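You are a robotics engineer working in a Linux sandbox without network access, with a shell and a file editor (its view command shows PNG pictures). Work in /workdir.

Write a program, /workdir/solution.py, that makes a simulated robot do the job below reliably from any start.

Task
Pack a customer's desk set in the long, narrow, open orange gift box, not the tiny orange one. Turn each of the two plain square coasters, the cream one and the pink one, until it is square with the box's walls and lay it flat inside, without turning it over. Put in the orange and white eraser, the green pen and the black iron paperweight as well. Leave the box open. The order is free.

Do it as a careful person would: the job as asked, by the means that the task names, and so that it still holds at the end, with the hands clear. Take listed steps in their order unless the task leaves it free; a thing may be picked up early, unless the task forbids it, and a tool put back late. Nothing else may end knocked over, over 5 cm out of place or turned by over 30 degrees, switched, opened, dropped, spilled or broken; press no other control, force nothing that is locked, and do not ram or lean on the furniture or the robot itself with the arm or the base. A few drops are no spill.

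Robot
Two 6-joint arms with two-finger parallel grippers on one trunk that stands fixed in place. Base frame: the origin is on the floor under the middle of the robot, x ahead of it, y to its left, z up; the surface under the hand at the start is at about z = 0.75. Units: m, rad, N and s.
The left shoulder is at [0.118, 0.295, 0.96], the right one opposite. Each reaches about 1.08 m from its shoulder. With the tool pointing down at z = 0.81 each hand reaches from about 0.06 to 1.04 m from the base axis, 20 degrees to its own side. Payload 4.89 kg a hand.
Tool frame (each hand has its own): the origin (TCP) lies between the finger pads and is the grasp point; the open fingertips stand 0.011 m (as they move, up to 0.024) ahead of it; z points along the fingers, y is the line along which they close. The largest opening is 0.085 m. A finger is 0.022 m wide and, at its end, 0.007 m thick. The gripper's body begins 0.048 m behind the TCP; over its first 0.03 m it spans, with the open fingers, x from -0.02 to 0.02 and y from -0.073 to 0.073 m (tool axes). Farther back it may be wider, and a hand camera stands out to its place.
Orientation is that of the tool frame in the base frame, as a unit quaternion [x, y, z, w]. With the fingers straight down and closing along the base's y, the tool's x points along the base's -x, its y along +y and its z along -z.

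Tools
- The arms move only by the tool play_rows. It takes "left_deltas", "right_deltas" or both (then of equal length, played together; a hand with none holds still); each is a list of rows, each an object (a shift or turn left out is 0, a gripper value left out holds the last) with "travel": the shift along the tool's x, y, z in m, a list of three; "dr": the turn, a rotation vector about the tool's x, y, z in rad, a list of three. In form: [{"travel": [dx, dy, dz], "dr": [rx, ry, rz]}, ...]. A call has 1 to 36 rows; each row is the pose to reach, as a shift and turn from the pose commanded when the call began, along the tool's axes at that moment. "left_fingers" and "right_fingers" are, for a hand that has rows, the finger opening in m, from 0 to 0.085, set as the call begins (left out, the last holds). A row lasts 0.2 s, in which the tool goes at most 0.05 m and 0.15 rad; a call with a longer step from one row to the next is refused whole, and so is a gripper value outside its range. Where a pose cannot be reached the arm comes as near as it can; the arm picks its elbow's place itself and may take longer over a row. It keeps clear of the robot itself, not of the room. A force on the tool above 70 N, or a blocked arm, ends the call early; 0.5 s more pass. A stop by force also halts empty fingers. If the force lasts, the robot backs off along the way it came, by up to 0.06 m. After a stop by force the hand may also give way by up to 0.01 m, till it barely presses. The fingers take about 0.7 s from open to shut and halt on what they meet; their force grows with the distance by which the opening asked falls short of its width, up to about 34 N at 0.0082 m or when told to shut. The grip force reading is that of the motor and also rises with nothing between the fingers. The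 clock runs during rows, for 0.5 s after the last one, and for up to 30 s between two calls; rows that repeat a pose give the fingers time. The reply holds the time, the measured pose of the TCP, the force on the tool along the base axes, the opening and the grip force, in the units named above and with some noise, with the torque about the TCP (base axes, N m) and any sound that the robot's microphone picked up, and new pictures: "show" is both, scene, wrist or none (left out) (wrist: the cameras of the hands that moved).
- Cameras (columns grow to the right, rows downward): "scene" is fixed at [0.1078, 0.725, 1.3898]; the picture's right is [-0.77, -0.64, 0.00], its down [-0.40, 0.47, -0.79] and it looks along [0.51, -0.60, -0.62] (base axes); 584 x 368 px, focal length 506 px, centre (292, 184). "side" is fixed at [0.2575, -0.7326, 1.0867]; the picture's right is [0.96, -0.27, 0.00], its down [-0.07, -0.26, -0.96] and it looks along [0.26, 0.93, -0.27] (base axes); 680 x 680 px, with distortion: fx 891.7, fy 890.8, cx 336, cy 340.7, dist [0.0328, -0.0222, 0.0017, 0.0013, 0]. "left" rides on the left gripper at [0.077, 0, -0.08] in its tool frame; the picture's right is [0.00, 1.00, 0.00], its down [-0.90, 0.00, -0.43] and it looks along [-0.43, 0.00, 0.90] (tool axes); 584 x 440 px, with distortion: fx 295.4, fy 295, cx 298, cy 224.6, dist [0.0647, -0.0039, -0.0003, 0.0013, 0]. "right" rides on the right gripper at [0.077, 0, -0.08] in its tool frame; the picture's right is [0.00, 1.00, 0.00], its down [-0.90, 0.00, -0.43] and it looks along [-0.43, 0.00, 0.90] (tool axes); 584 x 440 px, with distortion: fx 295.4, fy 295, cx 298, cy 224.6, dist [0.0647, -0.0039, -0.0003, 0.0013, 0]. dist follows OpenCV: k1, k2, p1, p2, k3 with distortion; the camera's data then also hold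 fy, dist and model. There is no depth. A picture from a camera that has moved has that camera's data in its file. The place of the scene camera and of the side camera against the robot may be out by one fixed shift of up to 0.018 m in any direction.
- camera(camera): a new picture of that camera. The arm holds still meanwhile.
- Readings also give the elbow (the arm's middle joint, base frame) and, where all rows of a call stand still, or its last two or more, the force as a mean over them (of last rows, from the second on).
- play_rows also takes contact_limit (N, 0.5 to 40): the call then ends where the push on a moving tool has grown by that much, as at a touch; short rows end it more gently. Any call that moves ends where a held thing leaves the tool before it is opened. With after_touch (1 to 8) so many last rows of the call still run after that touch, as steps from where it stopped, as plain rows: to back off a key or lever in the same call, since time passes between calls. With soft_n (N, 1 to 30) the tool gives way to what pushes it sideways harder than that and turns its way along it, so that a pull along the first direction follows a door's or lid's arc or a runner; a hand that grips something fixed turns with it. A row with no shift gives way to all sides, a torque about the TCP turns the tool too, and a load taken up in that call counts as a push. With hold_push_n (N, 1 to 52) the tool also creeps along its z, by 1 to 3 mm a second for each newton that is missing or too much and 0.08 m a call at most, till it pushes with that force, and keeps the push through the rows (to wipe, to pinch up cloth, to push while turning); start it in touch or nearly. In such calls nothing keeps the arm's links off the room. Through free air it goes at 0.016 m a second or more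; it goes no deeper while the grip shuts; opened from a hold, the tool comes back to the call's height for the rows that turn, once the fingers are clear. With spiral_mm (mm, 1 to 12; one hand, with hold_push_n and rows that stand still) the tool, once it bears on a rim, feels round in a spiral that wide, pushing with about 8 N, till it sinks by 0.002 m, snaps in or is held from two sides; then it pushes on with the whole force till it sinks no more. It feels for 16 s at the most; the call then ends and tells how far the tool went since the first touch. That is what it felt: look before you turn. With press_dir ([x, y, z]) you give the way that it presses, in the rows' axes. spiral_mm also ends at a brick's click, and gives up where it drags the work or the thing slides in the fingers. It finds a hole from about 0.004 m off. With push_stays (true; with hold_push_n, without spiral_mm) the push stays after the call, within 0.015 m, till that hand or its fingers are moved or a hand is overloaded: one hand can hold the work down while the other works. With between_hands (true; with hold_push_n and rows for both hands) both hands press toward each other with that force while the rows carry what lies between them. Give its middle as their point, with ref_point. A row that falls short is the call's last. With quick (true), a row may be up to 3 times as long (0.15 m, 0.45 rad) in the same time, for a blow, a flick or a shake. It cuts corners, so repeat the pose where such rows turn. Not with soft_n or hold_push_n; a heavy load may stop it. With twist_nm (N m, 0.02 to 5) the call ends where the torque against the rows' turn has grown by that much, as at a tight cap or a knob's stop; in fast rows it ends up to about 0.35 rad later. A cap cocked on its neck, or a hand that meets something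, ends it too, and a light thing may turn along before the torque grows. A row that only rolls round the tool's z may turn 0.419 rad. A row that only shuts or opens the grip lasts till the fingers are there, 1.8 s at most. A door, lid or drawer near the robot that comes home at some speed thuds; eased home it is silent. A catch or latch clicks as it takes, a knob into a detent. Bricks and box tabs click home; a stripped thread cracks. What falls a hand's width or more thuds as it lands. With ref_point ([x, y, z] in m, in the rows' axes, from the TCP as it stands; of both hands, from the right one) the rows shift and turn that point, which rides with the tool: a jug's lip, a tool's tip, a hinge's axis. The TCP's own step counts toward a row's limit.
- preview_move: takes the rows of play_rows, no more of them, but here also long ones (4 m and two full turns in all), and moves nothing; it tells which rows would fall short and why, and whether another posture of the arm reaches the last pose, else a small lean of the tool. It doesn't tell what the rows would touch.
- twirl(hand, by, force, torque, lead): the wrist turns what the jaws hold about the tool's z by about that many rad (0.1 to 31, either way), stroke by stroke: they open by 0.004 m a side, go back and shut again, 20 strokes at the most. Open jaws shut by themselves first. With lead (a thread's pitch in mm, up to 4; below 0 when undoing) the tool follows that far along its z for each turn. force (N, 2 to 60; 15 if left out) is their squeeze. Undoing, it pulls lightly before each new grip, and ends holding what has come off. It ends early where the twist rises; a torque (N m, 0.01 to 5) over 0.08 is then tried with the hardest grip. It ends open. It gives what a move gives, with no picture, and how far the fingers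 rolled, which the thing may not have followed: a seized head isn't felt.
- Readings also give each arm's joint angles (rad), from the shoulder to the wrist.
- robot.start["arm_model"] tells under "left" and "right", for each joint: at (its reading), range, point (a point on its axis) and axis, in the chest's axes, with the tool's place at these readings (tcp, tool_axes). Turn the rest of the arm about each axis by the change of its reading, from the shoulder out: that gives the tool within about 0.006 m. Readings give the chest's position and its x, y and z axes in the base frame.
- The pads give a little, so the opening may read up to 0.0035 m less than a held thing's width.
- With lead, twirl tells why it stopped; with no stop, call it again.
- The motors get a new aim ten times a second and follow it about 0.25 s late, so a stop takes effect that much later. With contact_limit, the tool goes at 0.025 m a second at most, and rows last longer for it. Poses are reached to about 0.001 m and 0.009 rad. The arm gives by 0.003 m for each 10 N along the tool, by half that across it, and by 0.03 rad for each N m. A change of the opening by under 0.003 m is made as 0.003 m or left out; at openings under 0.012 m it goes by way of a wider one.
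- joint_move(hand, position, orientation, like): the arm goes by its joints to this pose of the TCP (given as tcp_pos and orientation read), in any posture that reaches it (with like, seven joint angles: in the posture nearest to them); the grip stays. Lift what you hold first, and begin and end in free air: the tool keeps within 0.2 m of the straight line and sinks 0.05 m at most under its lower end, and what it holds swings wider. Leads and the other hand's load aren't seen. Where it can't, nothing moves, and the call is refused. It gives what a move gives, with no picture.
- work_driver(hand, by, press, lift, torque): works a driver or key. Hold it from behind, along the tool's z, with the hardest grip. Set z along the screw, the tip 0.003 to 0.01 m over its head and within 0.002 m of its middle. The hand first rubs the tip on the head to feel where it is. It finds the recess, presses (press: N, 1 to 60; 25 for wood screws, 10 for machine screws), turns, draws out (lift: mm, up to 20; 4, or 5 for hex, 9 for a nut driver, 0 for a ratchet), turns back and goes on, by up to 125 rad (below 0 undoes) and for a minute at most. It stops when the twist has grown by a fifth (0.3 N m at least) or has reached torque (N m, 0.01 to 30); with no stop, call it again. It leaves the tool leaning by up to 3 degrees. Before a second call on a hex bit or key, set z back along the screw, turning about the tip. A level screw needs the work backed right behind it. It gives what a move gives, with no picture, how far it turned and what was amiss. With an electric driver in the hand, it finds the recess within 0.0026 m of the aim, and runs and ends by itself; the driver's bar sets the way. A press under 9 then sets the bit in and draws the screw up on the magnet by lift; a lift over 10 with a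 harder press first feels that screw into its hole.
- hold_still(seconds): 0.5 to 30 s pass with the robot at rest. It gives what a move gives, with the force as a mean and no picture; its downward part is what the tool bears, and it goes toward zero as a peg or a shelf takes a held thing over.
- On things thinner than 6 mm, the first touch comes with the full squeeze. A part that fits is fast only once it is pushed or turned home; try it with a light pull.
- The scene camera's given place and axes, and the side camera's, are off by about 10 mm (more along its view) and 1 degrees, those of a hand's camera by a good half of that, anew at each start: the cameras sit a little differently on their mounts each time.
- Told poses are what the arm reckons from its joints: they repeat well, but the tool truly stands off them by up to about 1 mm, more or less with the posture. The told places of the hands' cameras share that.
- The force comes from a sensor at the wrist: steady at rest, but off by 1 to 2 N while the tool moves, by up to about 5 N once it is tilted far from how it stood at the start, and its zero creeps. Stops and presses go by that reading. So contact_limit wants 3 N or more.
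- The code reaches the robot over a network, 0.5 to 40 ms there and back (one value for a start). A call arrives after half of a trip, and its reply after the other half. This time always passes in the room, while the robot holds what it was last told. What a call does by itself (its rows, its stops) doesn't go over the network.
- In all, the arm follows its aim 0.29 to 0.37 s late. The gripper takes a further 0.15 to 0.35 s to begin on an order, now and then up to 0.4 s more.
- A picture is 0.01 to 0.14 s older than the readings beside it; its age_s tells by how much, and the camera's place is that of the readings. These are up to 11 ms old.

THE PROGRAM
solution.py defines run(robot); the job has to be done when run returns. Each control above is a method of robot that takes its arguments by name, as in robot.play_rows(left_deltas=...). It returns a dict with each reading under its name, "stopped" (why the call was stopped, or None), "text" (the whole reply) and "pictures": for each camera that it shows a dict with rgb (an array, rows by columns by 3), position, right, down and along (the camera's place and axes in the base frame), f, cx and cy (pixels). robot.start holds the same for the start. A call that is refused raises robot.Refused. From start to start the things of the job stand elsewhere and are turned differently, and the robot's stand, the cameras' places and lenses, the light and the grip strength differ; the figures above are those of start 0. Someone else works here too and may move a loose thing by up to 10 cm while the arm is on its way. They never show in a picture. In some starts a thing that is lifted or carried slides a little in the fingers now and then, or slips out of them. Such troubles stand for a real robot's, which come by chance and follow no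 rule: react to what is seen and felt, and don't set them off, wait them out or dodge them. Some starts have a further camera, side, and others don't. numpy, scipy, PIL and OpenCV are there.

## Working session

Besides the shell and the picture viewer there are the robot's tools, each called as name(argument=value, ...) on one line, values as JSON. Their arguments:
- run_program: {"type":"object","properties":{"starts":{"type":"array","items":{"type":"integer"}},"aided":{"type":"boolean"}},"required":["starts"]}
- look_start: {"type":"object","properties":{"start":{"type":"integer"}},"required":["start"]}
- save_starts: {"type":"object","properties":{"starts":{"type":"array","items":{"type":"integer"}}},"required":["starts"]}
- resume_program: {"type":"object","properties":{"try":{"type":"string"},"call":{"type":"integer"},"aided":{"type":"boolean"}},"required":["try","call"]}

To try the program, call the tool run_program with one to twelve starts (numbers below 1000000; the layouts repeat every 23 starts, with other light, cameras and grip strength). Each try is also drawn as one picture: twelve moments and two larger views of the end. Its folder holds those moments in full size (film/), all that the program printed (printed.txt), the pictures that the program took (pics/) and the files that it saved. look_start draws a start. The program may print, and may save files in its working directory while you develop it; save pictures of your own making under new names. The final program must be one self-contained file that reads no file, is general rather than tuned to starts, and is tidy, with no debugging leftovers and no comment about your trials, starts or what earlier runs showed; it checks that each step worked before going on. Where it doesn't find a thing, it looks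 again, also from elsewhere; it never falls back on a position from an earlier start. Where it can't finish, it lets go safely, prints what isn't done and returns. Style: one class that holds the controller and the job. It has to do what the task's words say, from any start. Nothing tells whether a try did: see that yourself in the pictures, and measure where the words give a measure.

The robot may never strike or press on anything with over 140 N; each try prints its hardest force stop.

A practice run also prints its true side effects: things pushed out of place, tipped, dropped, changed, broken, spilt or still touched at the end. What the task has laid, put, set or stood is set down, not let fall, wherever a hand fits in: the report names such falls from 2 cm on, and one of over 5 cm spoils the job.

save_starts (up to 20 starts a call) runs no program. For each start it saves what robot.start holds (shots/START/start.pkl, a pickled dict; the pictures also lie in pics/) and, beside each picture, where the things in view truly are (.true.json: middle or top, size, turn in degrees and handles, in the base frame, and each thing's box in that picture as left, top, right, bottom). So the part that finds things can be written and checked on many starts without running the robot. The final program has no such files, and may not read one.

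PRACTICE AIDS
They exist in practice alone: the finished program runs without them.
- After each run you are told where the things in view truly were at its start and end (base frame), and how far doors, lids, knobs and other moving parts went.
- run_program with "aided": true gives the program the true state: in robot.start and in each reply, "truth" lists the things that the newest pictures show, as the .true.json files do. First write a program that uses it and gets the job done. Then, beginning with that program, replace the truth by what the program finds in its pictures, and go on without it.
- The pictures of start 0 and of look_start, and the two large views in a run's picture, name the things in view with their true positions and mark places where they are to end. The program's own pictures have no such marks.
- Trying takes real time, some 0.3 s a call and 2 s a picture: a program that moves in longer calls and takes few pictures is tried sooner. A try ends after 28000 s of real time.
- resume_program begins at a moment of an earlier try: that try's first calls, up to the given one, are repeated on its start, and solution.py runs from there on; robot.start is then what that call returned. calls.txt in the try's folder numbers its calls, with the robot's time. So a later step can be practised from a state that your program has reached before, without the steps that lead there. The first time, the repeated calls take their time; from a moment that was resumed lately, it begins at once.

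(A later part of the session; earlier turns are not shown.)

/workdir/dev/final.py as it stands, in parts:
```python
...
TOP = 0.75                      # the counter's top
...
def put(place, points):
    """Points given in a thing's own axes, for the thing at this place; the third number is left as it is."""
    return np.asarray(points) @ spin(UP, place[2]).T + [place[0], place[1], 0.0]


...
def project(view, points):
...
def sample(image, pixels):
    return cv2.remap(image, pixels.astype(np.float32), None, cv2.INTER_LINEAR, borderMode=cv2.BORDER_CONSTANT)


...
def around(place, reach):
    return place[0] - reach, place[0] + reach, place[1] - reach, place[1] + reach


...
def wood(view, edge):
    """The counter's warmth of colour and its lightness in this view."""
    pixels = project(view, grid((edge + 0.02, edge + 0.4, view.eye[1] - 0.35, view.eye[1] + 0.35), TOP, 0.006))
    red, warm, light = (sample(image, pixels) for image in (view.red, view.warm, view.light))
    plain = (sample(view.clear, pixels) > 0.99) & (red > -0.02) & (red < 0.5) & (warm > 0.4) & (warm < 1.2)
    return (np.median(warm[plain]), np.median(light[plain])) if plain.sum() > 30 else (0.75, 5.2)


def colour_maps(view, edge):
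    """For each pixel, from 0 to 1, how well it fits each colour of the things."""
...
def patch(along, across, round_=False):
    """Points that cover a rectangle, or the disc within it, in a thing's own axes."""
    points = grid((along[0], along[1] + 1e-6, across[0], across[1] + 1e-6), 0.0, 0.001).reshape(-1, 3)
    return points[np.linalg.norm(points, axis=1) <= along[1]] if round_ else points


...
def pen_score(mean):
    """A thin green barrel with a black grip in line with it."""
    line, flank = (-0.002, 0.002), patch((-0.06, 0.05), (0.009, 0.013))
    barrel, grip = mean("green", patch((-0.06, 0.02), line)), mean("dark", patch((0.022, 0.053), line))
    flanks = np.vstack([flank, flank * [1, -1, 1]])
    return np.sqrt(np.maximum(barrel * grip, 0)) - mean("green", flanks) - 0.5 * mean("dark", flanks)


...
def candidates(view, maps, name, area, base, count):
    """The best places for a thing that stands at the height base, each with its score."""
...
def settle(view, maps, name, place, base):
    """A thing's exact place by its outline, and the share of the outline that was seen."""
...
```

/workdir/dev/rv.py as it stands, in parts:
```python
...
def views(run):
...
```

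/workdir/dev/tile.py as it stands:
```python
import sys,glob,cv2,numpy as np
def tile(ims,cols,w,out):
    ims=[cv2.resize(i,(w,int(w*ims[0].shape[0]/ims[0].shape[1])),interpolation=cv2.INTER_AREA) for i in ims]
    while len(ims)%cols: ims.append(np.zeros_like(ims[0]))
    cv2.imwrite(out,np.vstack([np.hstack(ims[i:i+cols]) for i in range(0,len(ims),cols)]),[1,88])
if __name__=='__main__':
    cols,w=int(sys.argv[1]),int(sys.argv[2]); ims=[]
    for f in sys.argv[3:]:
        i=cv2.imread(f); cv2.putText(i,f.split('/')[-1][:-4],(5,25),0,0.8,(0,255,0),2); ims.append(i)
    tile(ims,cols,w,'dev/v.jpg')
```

```bash
cd /workdir; cat dev/p4_job.py
```

```text
# ---------------------------------------------------------------- the job

class Packer:
    """Drives the two arms through the job; a step that fails raises RuntimeError and is tried afresh."""

    def __init__(self, robot):
        self.robot = robot
        self.reading = robot.start
        self.mounts = {hand: np.zeros(6) for hand in SIDE}
        self.front = None       # a place on the counter's front edge, turned toward the wall
        self.fixed = []         # blocks that stand for the furniture and the stock
        self.box = None
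        self.loose = {}         # where the things on the counter were last seen
        self.packed = {}        # where in the box the solid things lie
        self.load = None        # what a hand holds

    # ------------------------------------------------------------ moving

    def pose(self, hand):
        return pose_of(self.reading[hand + "_tcp_pos"], Rotation.from_quat(self.reading[hand + "_orientation"]).as_matrix())

    def opening(self, hand):
        return float(np.clip(self.reading[hand + "_width"], 0, OPEN))

    def play(self, hand, corners, step=0.045, opening=None, rest=0, **options):
        """Moves along straight lines through the poses; gives False if the robot stopped on the way."""
        poses = [self.pose(hand)]
        for corner in corners:
            poses += between(poses[-1], corner, step, min(0.13, 4 * step))
        poses = poses[1:] + poses[-1:] * rest
        while poses:
            start, count = self.pose(hand), 20 if len(poses) > 22 else len(poses)
            rows = [{"travel": ((pose[:3] - start[:3]) @ axes(start)).tolist(),
                     "dr": Rotation.from_matrix(axes(start).T @ axes(pose)).as_rotvec().tolist()} for pose in poses[:count]]
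            fingers = {} if opening is None else {hand + "_fingers": float(opening)}
            self.reading = self.robot.play_rows(**{hand + "_deltas": rows}, **fingers, **options)
            reached, poses, opening = poses[count - 1], poses[count:], None
            if self.reading["stopped"]:
                return False
            if np.linalg.norm(self.pose(hand)[:3] - reached[:3]) > 0.008:
                raise RuntimeError(f"the {hand} hand fell short")
        return True

    def move(self, hand, corners, **options):
        """A move that has to arrive."""
        if not self.play(hand, corners, **options):
            raise RuntimeError(f"the {hand} hand was stopped: {self.reading['stopped']}")

    def touch_down(self, hand, goal, early, late):
        """Lowers the hand until it touches, which has to be between early over the goal and late under it."""
        if self.play(hand, [shifted(goal, early * UP)], step=0.01, contact_limit=5):
            if not self.play(hand, [shifted(goal, -late * UP)], step=0.002, contact_limit=3):
                return
        raise RuntimeError(f"the {hand} hand did not touch down where it should")

    def fingers(self, hand, opening):
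        self.move(hand, [self.pose(hand)], opening=opening)

    def gap(self, hand, pose, opening, blocks):
        """How far the arm, the hand and its load keep from the blocks; -1 if the pose is out of reach."""
        arm = arm_balls(hand, pose)
        if arm is None:
            return -1.0
        balls = [arm, hand_balls(pose, opening)]
        if self.load and self.load.hand == hand:
            balls.append(np.column_stack([in_tool(pose, self.load.corners), np.zeros(len(self.load.corners))]))
        return clearance(np.vstack(balls), blocks)

    def surroundings(self, without=None):
        """Blocks for all that is known to stand on the counter."""
        blocks = self.fixed + (box_walls(self.box) if self.box is not None else [])
        for name, place in self.loose.items():
            blocks += thing_blocks(name, place, TOP) if name != without else []
        for name, spot in self.packed.items():
            blocks += thing_blocks(name, within(self.box, spot), TOP + FLOOR + 0.004)
        return blocks

    def routes(self, start, goal):
        """Ways between two poses, simplest first: up, across and down, if need be by the counter's front."""
        lanes = [np.inf] + ([self.front[0] + 0.12, self.front[0]] if self.fixed else [])
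        for rise, lane in itertools.product((0.0, 0.03, None, 0.07, 0.15), lanes):
            ends = [end if rise is None else shifted(end, (max(start[2], goal[2]) + rise - end[2]) * UP) for end in (start, goal)]
            vias = [np.array([min(end[0], lane), *end[1:]]) for end in ends]
            corners = [start, ends[0], *vias, ends[1], goal]
            yield [b for a, b in zip(corners, corners[1:]) if np.abs(b - a).max() > 1e-4] or [goal]

    def travel(self, hand, goal, opening=None, alone=True):
        """Goes through free air by a clear route; alone, it sends the other arm out of the way first."""
        if alone:
            self.park("left" if hand == "right" else "right")
        start, blocks, width = self.pose(hand), self.surroundings(), max(self.opening(hand), opening or 0.0)
        enough, tried = min(0.012, max(0.0, self.gap(hand, goal, width, blocks) - 0.002)), []
        for corners in self.routes(start, goal):
            poses = [pose for a, b in zip([start] + corners, corners) for pose in between(a, b, 0.02, 0.1)]
            tried.append((min(self.gap(hand, pose, width, blocks) for pose in poses), corners))
            if tried[-1][0] >= enough:
                break
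        room, corners = max(tried, key=lambda route: route[0])
        if room < min(0.0, self.gap(hand, start, width, blocks)):
            raise RuntimeError(f"the {hand} hand finds no clear way")
        self.move(hand, corners, step=0.025 if self.load else 0.045, opening=opening)

    def park(self, hand):
        goal = np.array([0.4, 0.65 * SIDE[hand], 1.1, 0.0, 0.0, 0.0])
        if np.linalg.norm(self.pose(hand)[:3] - goal[:3]) > 0.02:
            self.travel(hand, goal, alone=False)

    # ------------------------------------------------------------ looking

    def picture(self, hand):
        self.move(hand, [self.pose(hand)], rest=1)
        picture = self.robot.camera(camera=hand)["pictures"][hand]
        return remount(make_view(picture, self.pose(hand), self.opening(hand)), self.mounts[hand])

    def look_at(self, point, distance, hands=("right", "left")):
        """A picture of a point on the counter from above, by the first of the hands that gets there."""
        for slant, hand in itertools.product((0, 20, 35), hands):
            for lean in rad([-10, 5, 20, 35]):
                pose = aimed((*point[:2], TOP), distance, 0.0, lean, -SIDE[hand] * rad(slant))
                if self.gap(hand, pose, OPEN, self.surroundings()) > 0.025:
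                    self.travel(hand, pose, opening=None if self.load else OPEN)
                    return self.picture(hand)
        raise RuntimeError("no camera gets a view of the place")

    def see(self, view, name, area):
        """The places of such things on the counter within the area, best first."""
        area = (max(area[0], self.front[0] - 0.07), min(area[1], self.front[0] + DEPTH), *area[2:])
        found = [place for place, quality in find(view, self.front[0], name, area) if quality > 0.5]
        return [place for place in found if name == "box" or not self.in_box(place)]

    def in_box(self, place):
        return self.box is not None and (np.abs(own(self.box, place)[:2]) < np.array(SIZE["box"][:2]) / 2).all()

    def search(self, name, near=None):
        """Looks for a thing near a place, and then all over the counter."""
        points = [] if near is None else [near]
        points += [put(self.front, (x, y, 0)) for x in (0.1, 0.3) for y in (0.0, 0.25, -0.25, 0.5)]
        for point, distance in [(point, distance) for distance in (0.26, 0.18) for point in points]:
            view = self.look_at(point, distance, ("left", "right") if point[1] > 0.15 else ("right", "left"))
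            for place in self.see(view, name, around(point, 0.3)):
                return place
        raise RuntimeError(f"no {name} is to be seen")

    def note_box(self, place):
        """Keeps the box's place, with its x along the way in which the coasters go in."""
        facing = rad(80) if self.box is None else self.box[2]
        self.box = np.array([*place[:2], facing + wrap(place[2] - facing, np.pi)])

    def survey(self):
        """Calibrates both hand cameras, then finds the counter's edge, the box and the solid things."""
        views = {hand: [] for hand in SIDE}
        for hand, side in SIDE.items():
            for x, y, distance, *angles in SURVEY[hand]:
                self.travel(hand, aimed((x, y, TOP), distance, *rad(angles)), opening=OPEN)
                views[hand].append(self.picture(hand))
            middle = np.mean([point[1] for point in SURVEY[hand]])
            self.mounts[hand], matches = calibrate(views[hand], (0.38, 0.92, middle - 0.38, middle + 0.38))
            if matches < 100:
                raise RuntimeError(f"the {hand} camera could not be calibrated")
        views = [remount(view, self.mounts[hand]) for hand in ("right", "left") for view in views[hand]]
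        edge = front_edge(views)
        if edge is None:
            raise RuntimeError("the counter's edge is not to be seen")
        self.front, wide = np.array([edge[0], 0.0, -np.arctan(edge[1])]), (-2.0, 2.0)
        self.fixed = [block((0, 0, 0), (-0.15, 0.15), (-0.52, 0.52), (0.7, 0.8)),
                      block(self.front, (DEPTH - 0.005, 1.0), wide, (TOP, 2.0)),
                      block(self.front, (DEPTH - SHELF_OUT - 0.004, 1.0), wide, (TOP + SHELF_UP, 2.0))]
        for name in ("box", *GRIP):
            sightings = (self.see(view, name, around(view.eye, 0.4)) for view in views[::1 if name == "box" else -1])
            place = next((found[0] for found in sightings if found), None)
            if name == "box":
                self.note_box(self.search("box") if place is None else place)
            elif place is not None:
                self.loose[name] = place
        y = own(self.front, self.box)[1]
        self.fixed += [block(self.front, (x, 1.0), (-2.0, y + left), (TOP, TOP + height)) for x, left, height in STOCK]

    # ------------------------------------------------------------ the coasters

    def scoop_poses(self, place):
        """Where the right hand waits before an overhanging coaster, and the poses by which it raises it."""
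        far = put(place, (0.045, 0.0, TOP))
        last = np.arcsin(np.sin(SCOOP_PITCH) - 0.018 * np.cos(SCOOP_PITCH) / 0.09)
        arc = [under_coaster(far, place[2], slope, SCOOP_PITCH, 0.02, 0.036) for slope in np.linspace(-0.02, last, 8)]
        return shifted(arc[0], -0.03 * level(place[2])), arc

    def can_scoop(self, place):
        wait, arc = self.scoop_poses(place)
        return min(self.gap("right", pose, 0.036, self.surroundings()) for pose in (wait, arc[0], arc[-1])) > 0.01

    @staticmethod
    def press_pose(place, base):
        return np.array([*put(place, (0.015, 0.0, base + 0.002 + fingertip(PRESS_OPENING))), place[2], 0.0, 0.0])

    def plan_slide(self, place, view):
        """The best way for a coaster to the edge: its cost, its places, and the point where it is blocked, if so."""
        room = free_room(view, self.front[0], self.front, around(place, 0.25), place)
        rim = np.array([(a, b, 0) for a in np.linspace(-1, 1, 13) for b in np.linspace(-1, 1, 13) if max(abs(a), abs(b)) == 1])
        depth, y, yaw = *own(self.front, place)[:2], wrap(place[2] - self.front[2], np.pi / 2)
        plans = []
        for aside in np.arange(-0.14, 0.141, 0.01):
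            goal, square = (EDGE_DEPTH, y + aside, 0.0), (min(depth, 0.04), y + aside, 0.0)
            if not self.can_scoop(within(self.front, goal)):
                continue
            for via in ((depth, y, yaw), (depth, y, 0.0), (depth, y + aside, yaw), (depth, y + aside, 0.0), (*square[:2], yaw)):
                path = [within(self.front, corner) for corner in ((depth, y, yaw), via, square, goal)]
                steps = np.vstack([np.linspace(a, b, 10) for a, b in zip(path, path[1:])])
                points = np.array([put(step, rim * 0.045) for step in steps])
                free = np.where(np.abs(own(place, points)[..., :2]).max(2) > 0.05, room(points), 1.0)
                length = np.linalg.norm(np.diff(steps, axis=0) * [1, 1, 0.04], axis=1).sum()
                cost = length + 20 * max(0.012 - free.min(), 0) + max(goal[1] - 0.12, 0)
                worst = points[np.unravel_index(free.argmin(), free.shape)]
                plans.append(SimpleNamespace(cost=cost, path=path, blocked=worst if free.min() < -0.001 else None))
        if not plans:
            raise RuntimeError("there is no room to take the coaster at the edge")
        return min(plans, key=lambda plan: plan.cost)

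    def slide(self, path, base=TOP):
        """Presses on a coaster and slides it along its places, unless it no longer lies at the first."""
        poses = [self.press_pose(place, base) for place in path]
        hands = [hand for hand in ("right", "left")
                 if min(self.gap(hand, pose, PRESS_OPENING, self.surroundings()) for pose in poses) > 0.002]
        if not hands:
            raise RuntimeError("no hand gets at the coaster")
        hand = hands[0]
        self.travel(hand, shifted(poses[0], 0.07 * UP), opening=PRESS_OPENING)
        self.touch_down(hand, poses[0], 0.012, 0.008)
        view = self.picture(hand)
        place, share = settle(view, colour_maps(view, self.front[0]), "coaster", path[0], base)
        if share > 0.4 and apart(place, path[0]) < 0.008:
            self.play(hand, [self.pose(hand)], rest=2, hold_push_n=6)
            for pose in poses[1:]:
                pose[2] = self.pose(hand)[2]
                if np.abs(pose - self.pose(hand)).max() > 0.002:
                    self.play(hand, [pose], step=0.008, rest=1, hold_push_n=6)
        self.move(hand, [shifted(self.pose(hand), 0.07 * UP)], step=0.02)

    def bring_to_edge(self):
        """Slides the handiest coaster until it juts out over the edge, square with it; gives its place."""
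        near = put(self.front, (0.1, own(self.front, self.box)[1] + 0.3, 0.0))
        for _ in range(8):
            view = self.look_at(near, 0.22)
            places = self.see(view, "coaster", around(near, 0.25))
            if not places:
                near = self.search("coaster")
                continue
            plan = min((self.plan_slide(place, view) for place in places), key=lambda plan: plan.cost)
            start, goal = plan.path[0], plan.path[-1]
            blockers = [name for name, place in self.loose.items()
                        if plan.blocked is not None and apart(place, plan.blocked) < SIZE[name][0] / 2 + 0.03]
            if apart(start, near) > 0.12:
                near = start
            elif (abs(own(self.front, start)[0] - EDGE_DEPTH) < 0.006 and abs(start[2] - goal[2]) < rad(4)
                  and self.can_scoop(start)):
                return start
            elif blockers:
                self.set_aside(blockers[0], keep_off=places)
            else:
                self.slide(plan.path)
                near = goal
        raise RuntimeError("the coaster would not come to the edge")

    def scoop(self, place):
        """Raises the jutting edge of a coaster on the lower finger until it lies along it, and shuts the hand."""
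        wait, arc = self.scoop_poses(place)
        self.travel("right", shifted(wait, 0.1 * UP), opening=0.036)
        self.move("right", [wait], step=0.02)
        self.move("right", arc[:1], step=0.005, contact_limit=4)
        self.move("right", arc[1:], step=0.01)
        self.fingers("right", 0.0)
        self.load = SimpleNamespace(hand="right", name="coaster", place=np.array([0.051, 0.0, 0.0]), origin=place)
        self.load.corners = put(self.load.place, cuboid(*SIZE["coaster"]))[:, [1, 2, 0]]
        self.move("right", [shifted(self.pose("right"), 0.05 * UP + 0.02 * level(place[2]))], step=0.015)

    def laying_pose(self, far, yaw):
        """The right hand's pose at which the held coaster stands on its far edge there, square with the yaw."""
        tool = axes(under_coaster(far, yaw, SCOOP_PITCH, SCOOP_PITCH, 0.0, 0.0)) @ spin((0, 1, 0), -self.load.place[2])
        return pose_of(far - tool @ put(self.load.place, (0.045, 0.0, 0.0))[[1, 2, 0]], tool)

    def watch_coaster(self):
        """The left camera measures how the coaster sits in the right hand, and where the box stands under it."""
        poses = [aimed((*self.box[:2], TOP + 0.08), distance, 0.0, lean, rad(tilt))
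                 for tilt, distance, lean in itertools.product((-30, -45), (0.24, 0.3), rad([0, 15]))]
        poses = [pose for pose in poses if self.gap("left", pose, OPEN, self.surroundings()) > 0.025]
        for pose in poses[:3]:
            self.travel("left", pose, opening=OPEN, alone=False)
            view, held = self.picture("left"), self.pose("right")
            place, share = fit_outline(view, -view.warm, cuboid(*SIZE["coaster"]) - 0.001 * UP, self.load.place,
                                       lambda at, points: in_tool(held, put(at, points)[:, [1, 2, 0]]),
                                       (0.02, 0.012, 0.006, 0.003, 0.003), 0.06)
            boxes = [place for place, quality in find(view, self.front[0], "box", around(self.box, 0.14)) if quality > 0.25]
            if share > 0.55 and boxes:
                self.load.place = place
                self.note_box(boxes[0])
                return
        raise RuntimeError("the coaster is not seen in the hand over the box")

    def lower_coaster(self, far, yaw):
        """Stands the held coaster on its far edge, and lets the near edge down on the lower finger."""
        self.touch_down("right", self.laying_pose(far, yaw), 0.008, 0.008)
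        self.fingers("right", 0.03)
        self.load = None
        aside = own((*far[:2], yaw), self.pose("right")[:3])[1] * level(yaw + np.pi / 2)
        arc = [under_coaster(far + aside, yaw, rad(35 - 29 * share), rad(45 + 25 * share), 0.016 - 0.012 * share, 0.03)
               for share in np.linspace(0, 1, 10)[1:]]
        self.play("right", arc, contact_limit=5)
        self.play("right", [shifted(self.pose("right"), -0.012 * level(yaw))], contact_limit=5)
        self.move("right", [shifted(self.pose("right"), 0.08 * UP)], contact_limit=8)

    def pack_coaster(self, below):
        """Lays a coaster in the box's far half, on those below it."""
        self.scoop(self.bring_to_edge())
        base = TOP + FLOOR + below * SIZE["coaster"][2]
        for _ in range(4):
            box = self.box
            self.travel("right", self.laying_pose(put(box, (0.09, 0.0, TOP + 0.072)), box[2]), alone=False)
            self.watch_coaster()
            if apart(box, self.box) < 0.015:
                break
        self.move("right", [self.laying_pose(put(self.box, (0.09, 0.0, TOP + 0.072)), self.box[2])], step=0.01)
        self.lower_coaster(put(self.box, (0.09, 0.0, base + 0.001)), self.box[2])
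        self.look_at(self.box, 0.22)

    # ------------------------------------------------------------ the solid things

    def free_grips(self, name):
        """The ways to pick a thing up where it lies, as (hand, pose, clearance)."""
        blocks, opening = self.surroundings(without=name), GRIP[name][0] + 0.018
        ways = [(hand, grip, min(self.gap(hand, backed(grip, 0.1), OPEN, blocks), self.gap(hand, grip, opening, blocks),
                                 self.gap(hand, backed(grip, 0.04), opening, blocks)))
                for hand in SIDE for grip in grips(name, self.loose[name])]
        return [way for way in ways if way[2] > 0.003]

    def plan_transfer(self, name, spot, base):
        """The hand, grip and turn that best take a thing to a spot on this base; None if there is none."""
        blocks, opening, plans = self.surroundings(without=name), GRIP[name][0] + 0.007, []
        turns = rad([0, 180] if self.in_box(spot) and name != "paperweight" else np.arange(0, 360, 30))
        for (hand, grip, picking), turn in itertools.product(self.free_grips(name), turns):
            plan = SimpleNamespace(hand=hand, grip=grip, place=self.loose[name], turn=turn)
            goal = self.setting_pose(plan, spot, base)
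            if abs(goal[3]) < MAX_HEADING:
                room = min(picking, *(self.gap(hand, shifted(goal, up * UP), opening, blocks) for up in (0, 0.02, 0.07)))
                effort = 0.006 * abs(grip[4]) + 0.0005 * (abs(grip[3]) + abs(goal[3]))
                plans += [(min(room, 0.009) - effort, plan)] if room > 0.003 else []
        return max(plans, key=lambda item: item[0])[1] if plans else None

    @staticmethod
    def setting_pose(plan, spot, base):
        return shifted(carried(plan.grip, plan.place, spot + [0, 0, plan.turn]), (base - TOP) * UP)

    def pick(self, name, spot, base):
        """Picks a thing up for a spot and gives the plan; None, with empty hands, if no one hand does both."""
        for _ in range(5):
            plan = self.plan_transfer(name, spot, base)
            if plan is None:
                return None
            self.travel(plan.hand, backed(plan.grip, 0.1), opening=OPEN)
            found = self.see(self.picture(plan.hand), name, around(plan.place, 0.14))
            place = self.loose[name] = found[0] if found else self.search(name, plan.place)
            turn = 0.0 if name == "paperweight" else wrap(place[2] - plan.place[2], np.pi)
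            if found and apart(place, plan.place) < 0.012 and abs(turn) < rad(8):
                break
        else:
            raise RuntimeError(f"the {name} does not stay where it is seen")
        hand, width, place = plan.hand, GRIP[name][0], np.array([*place[:2], plan.place[2] + turn])
        plan.grip, plan.place = carried(plan.grip, plan.place, place), place
        self.move(hand, [backed(plan.grip, 0.04)], step=0.01, opening=width + 0.018)
        self.move(hand, [plan.grip], contact_limit=5)
        self.fingers(hand, 0.0)
        if not width - 0.008 < self.opening(hand) < width + 0.005:
            raise RuntimeError(f"the fingers missed the {name}")
        corners = (put(place, cuboid(*SIZE[name])) + TOP * UP - plan.grip[:3]) @ axes(plan.grip)
        self.load = SimpleNamespace(hand=hand, name=name, corners=corners, origin=plan.grip)
        del self.loose[name]
        self.move(hand, [backed(plan.grip, 0.05)], step=0.012)
        return plan

    def set_down(self, goal):
        """Lowers the load until it stands, lets go and draws the hand out."""
        hand = self.load.hand
        self.touch_down(hand, goal, 0.012, 0.012)
        self.move(hand, [shifted(self.pose(hand), 0.001 * UP)], opening=GRIP[self.load.name][0] + 0.007, rest=4)
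        self.load = None
        self.move(hand, [shifted(self.pose(hand), 0.07 * UP)], contact_limit=8)

    def set_aside(self, name, keep_off=()):
        """Moves a thing to a bare spot that both arms reach, off the coasters' way to the edge."""
        wish = put(self.front, (0.11, own(self.front, self.box)[1] + 0.3, 0.0))
        room = free_room(self.look_at(wish, 0.34), self.front[0], self.front, around(wish, 0.35))
        spots = put(self.front, grid((0.08, 0.32, wish[1] - 0.2, wish[1] + 0.35), 0.0, 0.01))
        spots = spots[room(spots) > SIZE[name][0] / 2 + 0.015]
        for coaster in keep_off:
            spots = spots[(np.abs(spots[:, 1] - coaster[1]) > 0.13) | (spots[:, 0] > coaster[0] + 0.13)]
        for spot in sorted(spots, key=lambda spot: apart(spot, wish))[:60:6]:
            plan = self.pick(name, spot, TOP)
            if plan:
                goal = self.setting_pose(plan, spot, TOP)
                self.travel(plan.hand, shifted(goal, 0.04 * UP))
                self.set_down(goal)
                self.loose[name] = spot + [0, 0, plan.turn]
                return
        raise RuntimeError(f"no hand can move the {name} to a bare spot")

    def draw_forward(self, name):
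        """Rakes a thing that lies too near the shelves toward the robot with the fingertips."""
        behind = put((*self.loose[name][:2], self.front[2]), (SIZE[name][1] / 2 + 0.028, 0.0, self.front[2]))
        for hand, lean in itertools.product(SIDE, rad([35, 42])):
            start = hand_over(behind, TOP + 0.002, 0.02, lean)
            way = [backed(start, 0.1), backed(start, 0.03), start, shifted(start, -0.065 * level(behind[2]))]
            if min(self.gap(hand, pose, 0.02, self.surroundings(without=name)) for pose in way) > 0.003:
                self.travel(hand, way[0], opening=0.02)
                self.move(hand, way[1:2], step=0.02)
                self.play(hand, way[2:], contact_limit=6)
                self.move(hand, [shifted(self.pose(hand), 0.05 * UP)], step=0.02)
                self.loose[name] = self.search(name, self.loose[name])
                return
        raise RuntimeError(f"no hand gets at the {name}")

    def pack_solid(self, name):
        """Sets a thing down at its spot in the box, by way of the counter if it takes both arms."""
        spot, base = np.array(SPOT[name][:3]), TOP + FLOOR + SPOT[name][3]
        if name not in self.loose:
            self.loose[name] = self.search(name)
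        for _ in range(4):
            plan = self.pick(name, within(self.box, spot), base)
            if plan:
                break
            (self.set_aside if self.free_grips(name) else self.draw_forward)(name)
        else:
            raise RuntimeError(f"no hand can take the {name} to the box")
        for _ in range(4):
            box = self.box
            self.travel(plan.hand, shifted(self.setting_pose(plan, within(box, spot), base), 0.07 * UP))
            found = find(self.picture(plan.hand), self.front[0], "box", around(box, 0.14))
            self.note_box(found[0][0] if found else self.see(self.look_at(box, 0.26, [plan.hand]), "box", around(box, 0.2))[0])
            if apart(box, self.box) < 0.015:
                break
        goal = self.setting_pose(plan, within(self.box, spot), base)
        self.move(plan.hand, [shifted(goal, 0.07 * UP)], step=0.01)
        self.set_down(goal)
        self.packed[name] = spot
        self.look_at(self.box, 0.22, [plan.hand])

    # ------------------------------------------------------------ the whole

    def let_go(self):
        for hand in SIDE:
            if self.pose(hand)[2] < TOP + 0.13:
                self.play(hand, [shifted(self.pose(hand), 0.06 * UP)], step=0.01)
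        self.load = None

    def run(self):
        self.survey()
        steps = [("first coaster", lambda: self.pack_coaster(0)), ("second coaster", lambda: self.pack_coaster(1))]
        steps += [(name, lambda name=name: self.pack_solid(name)) for name in GRIP]
        for title, step in steps:
            for _ in range(2):
                try:
                    step()
                    break
                except (RuntimeError, self.robot.Refused) as trouble:
                    print(f"{title}: {trouble}")
                    self.let_go()
        for hand in SIDE:
            self.park(hand)


def run(robot):
    Packer(robot).run()
```

```bash
cd /workdir; cat dev/rv.py; grep -n "camera" runs/010_start12/log.txt | tail -14; cat dev/sm.py
```

```text
import sys,glob,pickle,os; sys.path.insert(0,'/workdir/dev')
from final import *
from tile import tile
np.set_printoptions(precision=4, suppress=True, linewidth=160)
def views(run):
    run=run if os.path.isdir(run) else glob.glob(f'/workdir/runs/{run}*')[0]
    V,M,front=pickle.load(open(run+'/views.pkl','rb'))
    F=[f for f in sorted(glob.glob(run+'/pics/*.png')) if not os.path.basename(f).startswith('000_') and f.endswith(('left.png','right.png'))]
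    out={}
    for d,f in zip(V,F):
        def mk(d=d,f=f):
            p,R=d['told']; K=d['lens']
            v=remount(make_view(dict(rgb=cv2.imread(f)[...,::-1].copy(),f=K[0,0],fy=K[1,1],cx=K[0,2],cy=K[1,2],dist=d['dist'],position=p,right=R[:,0],down=R[:,1],along=R[:,2]),d['pose'],d['opening']),M[d['hand']])
            v.d=d; v.front=front; return v
        out[d['n']]=SimpleNamespace(make=mk,file=f,**d)
    return out
if __name__=='__main__':
    ims=[]
    for a in sys.argv[3:]:
        r,ns=a.split(':'); V=views(r)
        for n in ns.split(','):
            i=cv2.imread(V[int(n)].file); cv2.putText(i,f'{r} {n}',(5,20),0,0.6,(0,255,0),2); ims.append(i)
    tile(ims,int(sys.argv[1]),int(sys.argv[2]),'/workdir/dev/v.jpg')
302:  #192 camera left
309:  #196 camera left
315:  #199 camera left
322:  #203 camera left
333:  #206 camera left
340:  #210 camera left
346:  #213 camera left
353:  #217 camera left
359:  #220 camera left
366:  #224 camera left
372:  #227 camera left
379:  #231 camera left
385:  #234 camera left
392:  #238 camera left
import sys,glob,re
for r in sys.argv[1:]:
  for d in sorted(glob.glob(f'/workdir/runs/{r}*')):
    L=open(d+'/log.txt').read().split('\n'); print(d.split('/')[-1],'|',open(d+'/printed.txt').read().strip().replace('\n',' | ')[:600])
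    for l in L:
        if l.startswith(('> set_aside','> draw_forward','> search','> square_up')) or ('stopped' in l and 'TOUCH' not in l and not l.startswith('!!')) or (('TOUCH' in l) and 'touch_down' not in l) or "['" in l: print('   ',l[:330])
```

```bash
cd /workdir; sed -n '/draw_forward/,$p' runs/010_start12/log.txt | cut -c1-220 | head -70
```

```text
> draw_forward pen
  #162 move<travel l 18 t326 {'left_fingers': 0.02} [0.7726 0.2715 0.8604] [-0. 35.  0.] F [0.7, 0.7, 1.0] w 0.02 g 0.1  
  #163 move<draw_forward l 4 t327  [0.8141 0.2706 0.8027] [-0. 35.  0.] F [0.5, 0.0, 0.9] w 0.02 g 0.1  
  #164 draw_forward<w l 3 t332 {'contact_limit': 6} [0.766  0.2707 0.7791] [ 0. 35. -1.] F [1.1, 0.0, 1.4] w 0.02 g 0.1  
  #165 move<draw_forward l 3 t333  [0.7664 0.2696 0.8287] [ 0. 35. -0.] F [0.9, -0.2, 0.7] w 0.02 g 0.0  
> search pen [0.8093 0.2706 4.6977]
  #166 move<travel l 7 t335 {'left_fingers': 0.085} [0.7214 0.2705 0.9947] [ 0. 20.  0.] F [0.5, -0.4, 0.3] w 0.0853 g 0.1  
> picture left
  #167 move<picture l 2 t336  [0.7212 0.2708 0.9949] [ 0. 20.  0.] F [0.9, -0.1, 0.5] w 0.0853 g 0.0  
  #168 camera left pen[0.762, 0.273, 0.754] y-93 t54
   find pen [0.7631 0.2738 4.6537] q0.82 err(1.1 0.8 -0.4) [0.7651 0.31   4.6602] q0.29 err(3.1 37.0 0.0)
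< search [0.7631 0.2738 4.6537]
> pick pen [ 0.5012 -0.3142  1.0287] 0.757
  #169 move<travel l 16 t341 {'left_fingers': 0.085} [0.7625 0.2532 0.8762] [87. 10. -0.] F [0.8, -0.2, 0.5] w 0.0853 g 0.1  
> picture left
  #170 move<picture l 2 t342  [0.7625 0.2529 0.876 ] [87. 10. -0.] F [0.7, 0.1, 0.5] w 0.0853 g 0.0  
  #171 camera left
   find pen
> search pen [0.7631 0.2738 4.6537]
  #172 move<travel l 20 t348 {'left_fingers': 0.085} [0.5738 0.2741 1.0086] [ 0.  5. -0.] F [0.5, 0.0, 0.0] w 0.0853 g 0.1  
  #173 move<travel l 4 t349  [0.7403 0.2733 1.0089] [-0.  5.  0.] F [1.1, 0.4, 0.2] w 0.0853 g 0.0  
> picture left
  #174 move<picture l 2 t350  [0.7402 0.2733 1.0088] [-0.  5.  0.] F [0.1, 0.1, 0.3] w 0.0853 g 0.1  
  #175 camera left
   find pen [0.764  0.2742 4.6564] q0.80 err(2.0 1.2 -0.2) [0.7658 0.3104 4.6723] q0.33 err(3.8 37.4 0.7)
< search [0.764  0.2742 4.6564]
  #176 move<travel l 20 t356 {'left_fingers': 0.085} [0.7618 0.2336 0.8724] [-93. -20.  -0.] F [0.8, 0.5, 0.5] w 0.0853 g 0.1  
> picture left
  #177 move<picture l 2 t357  [0.7617 0.2338 0.8724] [-93. -20.  -0.] F [0.7, 0.7, 0.6] w 0.0853 g 0.0  
  #178 camera left
   find pen [0.7594 0.3137 4.7523] q0.37 err(-2.6 40.7 5.3)
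> search pen [0.764  0.2742 4.6564]
  #179 move<travel l 20 t362 {'left_fingers': 0.085} [0.5322 0.2697 0.9925] [-12.   2.   0.] F [0.8, -0.3, -0.2] w 0.0853 g 0.0  
  #180 move<travel l 7 t365  [0.7413 0.2729 1.0089] [ 0.  5. -0.] F [0.5, 0.1, -0.2] w 0.0853 g 0.1  
> picture left
  #181 move<picture l 2 t366  [0.7413 0.2732 1.0087] [ 0.  5. -0.] F [0.0, -0.4, -0.3] w 0.0853 g 0.1  
  #182 camera left
   find pen [0.764  0.2739 4.6554] q0.79 err(2.0 0.9 -0.3) [0.7656 0.3101 4.675 ] q0.33 err(3.6 37.1 0.9)
< search [0.764  0.2739 4.6554]
  #183 move<travel l 20 t372 {'left_fingers': 0.085} [0.7613 0.2336 0.8726] [-93. -20.  -0.] F [0.8, 0.3, 0.7] w 0.0853 g 0.2  
> picture left
  #184 move<picture l 2 t373  [0.7611 0.2336 0.8725] [-93. -20.  -0.] F [1.0, 0.8, 0.7] w 0.0853 g 0.1  
  #185 camera left
   find pen [0.7596 0.3121 4.7502] q0.39 err(-2.4 39.1 5.2)
> search pen [0.764  0.2739 4.6554]
  #186 move<travel l 20 t378 {'left_fingers': 0.085} [0.5321 0.2691 0.9915] [-12.   2.   0.] F [0.9, -0.3, -0.3] w 0.0853 g 0.0  
  #187 move<travel l 7 t380  [0.7416 0.2732 1.0095] [-0.  5.  0.] F [0.2, 0.0, 0.4] w 0.0853 g 0.0  
> picture left
  #188 move<picture l 2 t381  [0.7414 0.2734 1.0093] [-0.  5.  0.] F [0.6, -0.1, 0.2] w 0.0853 g 0.1  
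  #189 camera left
   find pen [0.7642 0.274  4.6514] q0.69 err(2.2 1.0 -0.5) [0.7658 0.3099 4.6739] q0.29 err(3.8 36.9 0.8)
< search [0.7642 0.274  4.6514]
  #190 move<travel l 20 t387 {'left_fingers': 0.085} [0.7621 0.2331 0.8724] [-93. -20.  -0.] F [0.6, 0.9, 0.5] w 0.0853 g 0.1  
> picture left
  #191 move<picture l 2 t388  [0.7612 0.2329 0.8724] [-93. -20.  -0.] F [0.7, 1.0, 0.9] w 0.0853 g 0.0  
  #192 camera left
   find pen [0.7596 0.3137 4.7573] q0.32 err(-2.4 40.7 5.6)
> search pen [0.7642 0.274  4.6514]
  #193 move<travel l 20 t394 {'left_fingers': 0.085} [0.5327 0.27   0.9922] [-12.   2.  -0.] F [0.4, 0.0, -0.6] w 0.0853 g 0.0  
  #194 move<travel l 7 t396  [0.7418 0.2739 1.0086] [-0.  5.  0.] F [1.1, -0.1, 0.1] w 0.0853 g 0.0  
> picture left
  #195 move<picture l 2 t397  [0.7418 0.274  1.0086] [-0.  5.  0.] F [0.4, 0.1, -0.1] w 0.0853 g 0.0  
  #196 camera left
   find pen [0.7643 0.2741 4.6467] q0.69 err(2.3 1.1 -0.8)
< search [0.7643 0.2741 4.6467]
  #197 move<travel l 20 t403 {'left_fingers': 0.085} [0.7613 0.2334 0.8726] [-94. -20.   0.] F [1.1, 0.3, 1.1] w 0.0853 g 0.1  
> picture left
  #198 move<picture l 2 t404  [0.7614 0.2336 0.8728] [-94. -20.   0.] F [1.4, 0.5, 0.6] w 0.0853 g 0.1  
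  #199 camera left
   find pen
```

```bash
cd /workdir; python3 dev/rv.py 3 480 010_start12:168,171,178 && echo ok
```

```text
ok
```

View /workdir/dev/v.jpg

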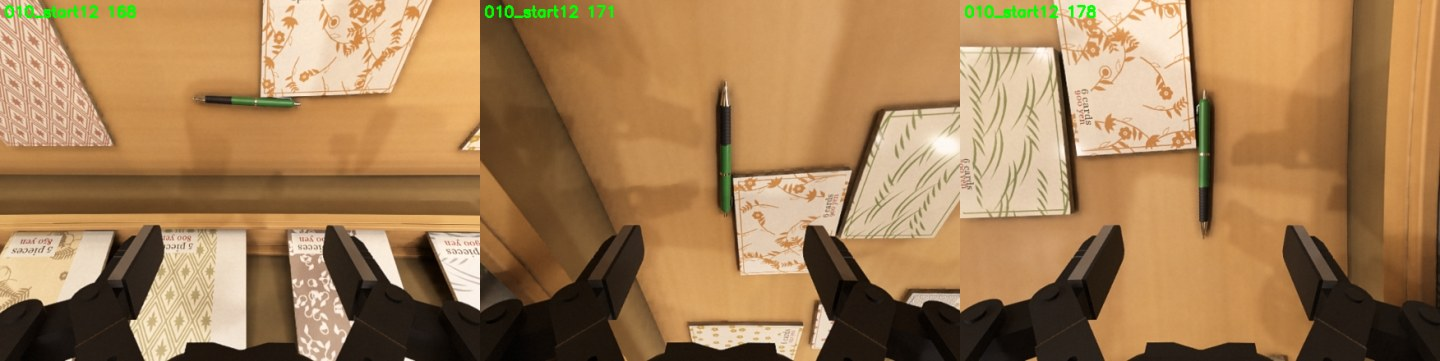

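```bash
cd /workdir; cat > dev/t2.py <<'E'
from rv import *
V=views('010_start12')
for n in (168,171,178,199):
    v=V[n].make(); maps=colour_maps(v,v.front[0]); print(n,wood(v,v.front[0]))
    for place,score in candidates(v,maps,'pen',around((0.763,0.274),0.14),TOP,4):
        print('  ',place,score,settle(v,maps,'pen',place,TOP))
    print('  true',settle(v,maps,'pen',np.array([0.762,0.273,4.66]),TOP))
    def mean(key,pts): 
        return sample(maps[key],project(v,put((0.762,0.273,4.66),pts)+[0,0,TOP+.005])[None]).mean()
    print('  score',pen_score(mean), mean("green", patch((-0.06, 0.02), (-.002,.002))), mean("dark", patch((0.022, 0.053), (-.002,.002))))
E
cd dev; python3 t2.py; grep -n "side effect\|moved\|pushed" ../runs/010_start12/*.txt | head
```

```text
168 (np.float32(0.8119547), np.float32(5.367597))
   [0.763  0.274  4.6775] 0.929771 (array([0.7631, 0.2738, 4.6539]), np.float64(0.8809523809523809))
   [0.765  0.314  4.7473] 0.5134485 (array([0.7651, 0.31  , 4.6602]), np.float64(0.5833333333333334))
  true (array([0.7631, 0.2738, 4.6538]), np.float64(0.8809523809523809))
  score 0.9222097 0.85931444 0.99141484
171 (np.float32(0.76913863), np.float32(5.3098593))
   [0.763  0.276  4.6775] 0.94961536 (array([0.7672, 0.275 , 4.6475]), np.float64(0.4523809523809524))
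   [0.765  0.316  4.7473] 0.6347252 (array([0.7598, 0.3045, 4.7412]), np.float64(0.4166666666666667))
  true (array([0.7672, 0.2751, 4.6476]), np.float64(0.4523809523809524))
  score 0.91233915 0.9174697 0.9581029
178 (np.float32(0.75819576), np.float32(5.3353205))
   [0.763  0.274  4.6775] 0.87534213 (array([0.7642, 0.2736, 4.6021]), np.float64(0.3625))
   [0.765  0.314  4.7473] 0.6147763 (array([0.7594, 0.3136, 4.7519]), np.float64(0.6190476190476191))
  true (array([0.7616, 0.2732, 4.7538]), np.float64(0.38095238095238093))
  score 0.8338684 0.8334046 0.9998207
199 (np.float32(0.7615291), np.float32(5.3131533))
   [0.763  0.274  4.6775] 0.89497316 (array([0.7682, 0.2751, 4.6435]), np.float64(0.4875))
   [0.765  0.314  4.7473] 0.62000716 (array([0.7597, 0.3124, 4.751 ]), np.float64(0.5357142857142857))
  true (array([0.7686, 0.2757, 4.6426]), np.float64(0.475))
  score 0.8599997 0.85949117 0.9999377
```

```bash
cd /workdir/dev; cat tv.py; echo ----; cat tr.py; echo ----; cat tp.py; echo ---; cat lay.py
```

```text
import sys,pickle,time,os
exec(open('dev/p1_head.py').read()+open('dev/p2_vision.py').read())
np.set_printoptions(precision=4, suppress=True, linewidth=160)
TN={'box':['small persimmon gift box'],'coaster':['cream pulp coaster','pink pulp coaster'],'pen':['pen'],'eraser':['eraser'],'paperweight':['iron paperweight']}
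def err(name,place,T):
    t=min((T[n] for n in TN[name] if n in T),key=lambda t:np.hypot(*(place[:2]-t['centre'][:2])),default=None)
    if t is None: return np.array([999,999,0])
    per={'box':180,'coaster':90,'pen':360,'eraser':360,'paperweight':1e-3}[name]
    return np.array([*(1000*(place[:2]-t['centre'][:2])),wrap(np.degrees(place[2])-t['yaw'],per)])
if __name__=='__main__':
  for s in map(int,sys.argv[1:]):
    D,T=pickle.load(open(f'runs/005_start{s}/data.pkl','rb'))
    V=[make_view(d['pic'],pose_of(d['pose'][0],d['pose'][1]),d['w']) for d in D]
    for h,y in (('left',(0.05,0.75)),('right',(-0.4,0.4))):
        t=time.time(); m,n=calibrate([v for v,d in zip(V,D) if d['h']==h and d['tag']=='cal'],(0.38,0.92,*y)); print(s,h,m[:3]*1000,np.degrees(m[3:]),n,'%.1fs'%(time.time()-t))
        for v,d in zip(V,D):
            if d['h']==h: remount(v,m)
        print('  edge',front_edge([v for v,d in zip(V,D) if d['h']==h and d['tag']=='cal']))
    e=front_edge([v for v,d in zip(V,D) if d['tag']=='cal'])[0]
    tt={}
    for i,(v,d) in enumerate(zip(V,D)):
        o=[]
        for n in TN:
            t=time.time(); F=find(v,e,n,(e-0.07,e+0.49,v.eye[1]-0.4,v.eye[1]+0.4)); tt[n]=time.time()-t
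            o+=['%s(%.1f,%.1f,%.1f q%.2f)'%(n[:3],*err(n,p,T),q) for p,q in F]
        print(' ',i,d['tag'][:5],*o)
    print(tt)
----
import sys; sys.path.insert(0,'dev')
from tv import *
from tile import tile
ims=[]
for s in map(int,sys.argv[1:]):
    st=pickle.load(open(f'shots/{s}/start.pkl','rb')); e=pickle.load(open('dev/lay.pkl','rb')).get(s%23,(0.462,))[0]
    h='right'
    v=make_view(st['pictures'][h],pose_of(st[h+'_tcp_pos'],Rotation.from_quat(st[h+'_orientation']).as_matrix()),0.085)
    area=(e-0.06,e+0.34,v.eye[1]-0.1,v.eye[1]+0.3); P=grid(area,TOP,0.001)
    r=free_room(v,e,(e,0,0),area)(P); im=sample(v.rgb,project(v,P)).copy()
    cs,_=cv2.findContours((r<0).astype(np.uint8),cv2.RETR_LIST,cv2.CHAIN_APPROX_NONE); cv2.drawContours(im,cs,-1,(0,0,255),1)
    ims.append(im[...,::-1].copy())
tile(ims,6,300,'dev/v.jpg')
----
import sys,pickle,time; sys.path.insert(0,'dev')
from final import *
import kin
np.set_printoptions(precision=3, suppress=True, linewidth=160)
# survey poses against the recorded ones
D,T=pickle.load(open('runs/005_start0/data.pkl','rb'))
cal=[d for d in D if d['tag']=='cal']
for d,(x,y,dist,*a) in zip(cal,SURVEY['left']+SURVEY['right']):
    print(np.abs(pose_of(*d['pose'])-aimed((x,y,TOP),dist,*rad(a))).max().round(3),arm_balls(d['h'],pose_of(*d['pose'])) is not None,end='; ')
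print()
rng=np.random.default_rng(0); bad=0
for i in range(2000):
    h=['left','right'][i%2]; p=np.array([rng.uniform(.3,.9),rng.uniform(-.6,.6),rng.uniform(.76,1.1),*rng.uniform(-1,1,3)*[1.8,.6,.8]])
    a=arm_balls(h,p); k=kin.ik(h,p[:3],axes(p))
    ok=k is not None and .4<k[0][3]<2.75 and abs(k[0][4]-1.8)<2.8 and abs(k[0][6])<2.9 and abs(np.cos(k[0][5]))<.96
    bad+=(a is not None)!=ok
    if ok and a is not None: assert np.allclose(a[8,:3],k[1][1][1],atol=1e-6)
    assert np.allclose(pose_of(p[:3],axes(p)),p)
print('bad',bad)
def mk(e,T):
    P=Packer(SimpleNamespace(start={})); P.front=np.array([e,0,0]); wide=(-2,2)
    P.fixed=[block((0,0,0),(-0.15,0.15),(-0.52,0.52),(0.7,0.8)),block(P.front,(DEPTH-0.005,1.0),wide,(TOP,2.0)),block(P.front,(DEPTH-SHELF_OUT-0.004,1.0),wide,(TOP+SHELF_UP,2.0))]
    pl=lambda n:np.array([*T[n]['centre'][:2],rad(T[n]['yaw'])])
    P.note_box(pl('small persimmon gift box')); P.loose={k:pl(n) for k,n in (('paperweight','iron paperweight'),('eraser','eraser'),('pen','pen'))}
    P.fixed+=[block(P.front,(x,1.0),(-2.0,P.box[1]+l),(TOP,TOP+h)) for x,l,h in STOCK]
    return P
L=pickle.load(open('dev/lay.pkl','rb')); L[12]=(0.412,pickle.load(open('runs/005_start12/data.pkl','rb'))[1]); L[12]=(L[12][1]['large persimmon gift box lid']['centre'][0]-0.328,L[12][1])
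for s,(e,T) in sorted(L.items()):
    P=mk(e,T); t=time.time(); far=put(P.box,(0.09,0,TOP+FLOOR)); B=P.surroundings()
    g=min(P.gap('right',under_coaster(far,P.box[2],rad(35-29*k),rad(45+25*k),.016-.012*k,.03),.03,B) for k in np.linspace(0,1,6))
    o='%2d az%4d lay %.3f scoop %s'%(s,np.degrees(P.box[2]),g,''.join('.x'[not P.can_scoop(np.array([e+.015,P.box[1]+y,0]))] for y in np.arange(.1,.6,.05)))
    for n in GRIP:
        sp=np.array(SPOT[n][:3]); base=TOP+FLOOR+SPOT[n][3]; pl=P.plan_transfer(n,within(P.box,sp),base); tag=''
        if pl is None:
            tag='R'; spot=np.array([e+.11,P.box[1]+.3,0]); p1=P.plan_transfer(n,spot,TOP)
            if p1: P.loose[n]=spot+[0,0,p1.turn]; pl=P.plan_transfer(n,within(P.box,sp),base); tag+=p1.hand[0]
        if pl is None: o+=' | %s NONE %s'%(n[:3],tag); continue
        goal=P.setting_pose(pl,within(P.box,sp),base)
        o+=' | %s %s%s %s %.3f'%(n[:3],tag,pl.hand[0],np.degrees(pl.grip[3:]).round().astype(int),P.gap(pl.hand,goal,GRIP[n][0]+.008,P.surroundings(n)))
        del P.loose[n]; P.packed[n]=sp
    print(o,'%.1fs'%(time.time()-t))
---
import json,glob,numpy as np,pickle
def load(s):
    T={}
    for f in glob.glob(f'shots/{s}/pics/*.true.json'):
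        T.update({x['name']:x for x in json.load(open(f))['things'] if 'centre' in x})
    return T
if __name__=='__main__':
  OUT={}
  for s in range(23):
    T={}
    for k in range(s,80,23): T.update(load(k))
    L=T.get('large persimmon gift box lid') or T.get('large persimmon gift box'); b=T.get('small persimmon gift box')
    if not L or not b: print(s,'missing',bool(L),bool(b)); continue
    e=L['centre'][0]-0.328; OUT[s]=(e,T)
    def r(n):
        t=T.get(n); return '(%3d %4d %4d)'%(1000*(t['centre'][0]-e),1000*(t['centre'][1]-b['centre'][1]),t['yaw']) if t else '(  ?          )'
    print(s,'e%.3f by%.2f'%(e,b['centre'][1]),'box',r('small persimmon gift box'),'st %d'%(1000*(L['centre'][1]-b['centre'][1])),'cr',r('cream pulp coaster'),'pk',r('pink pulp coaster'),'pw',r('iron paperweight')[:9],'er',r('eraser'),'pen',r('pen'))
  pickle.dump(OUT,open('dev/lay.pkl','wb'))
```

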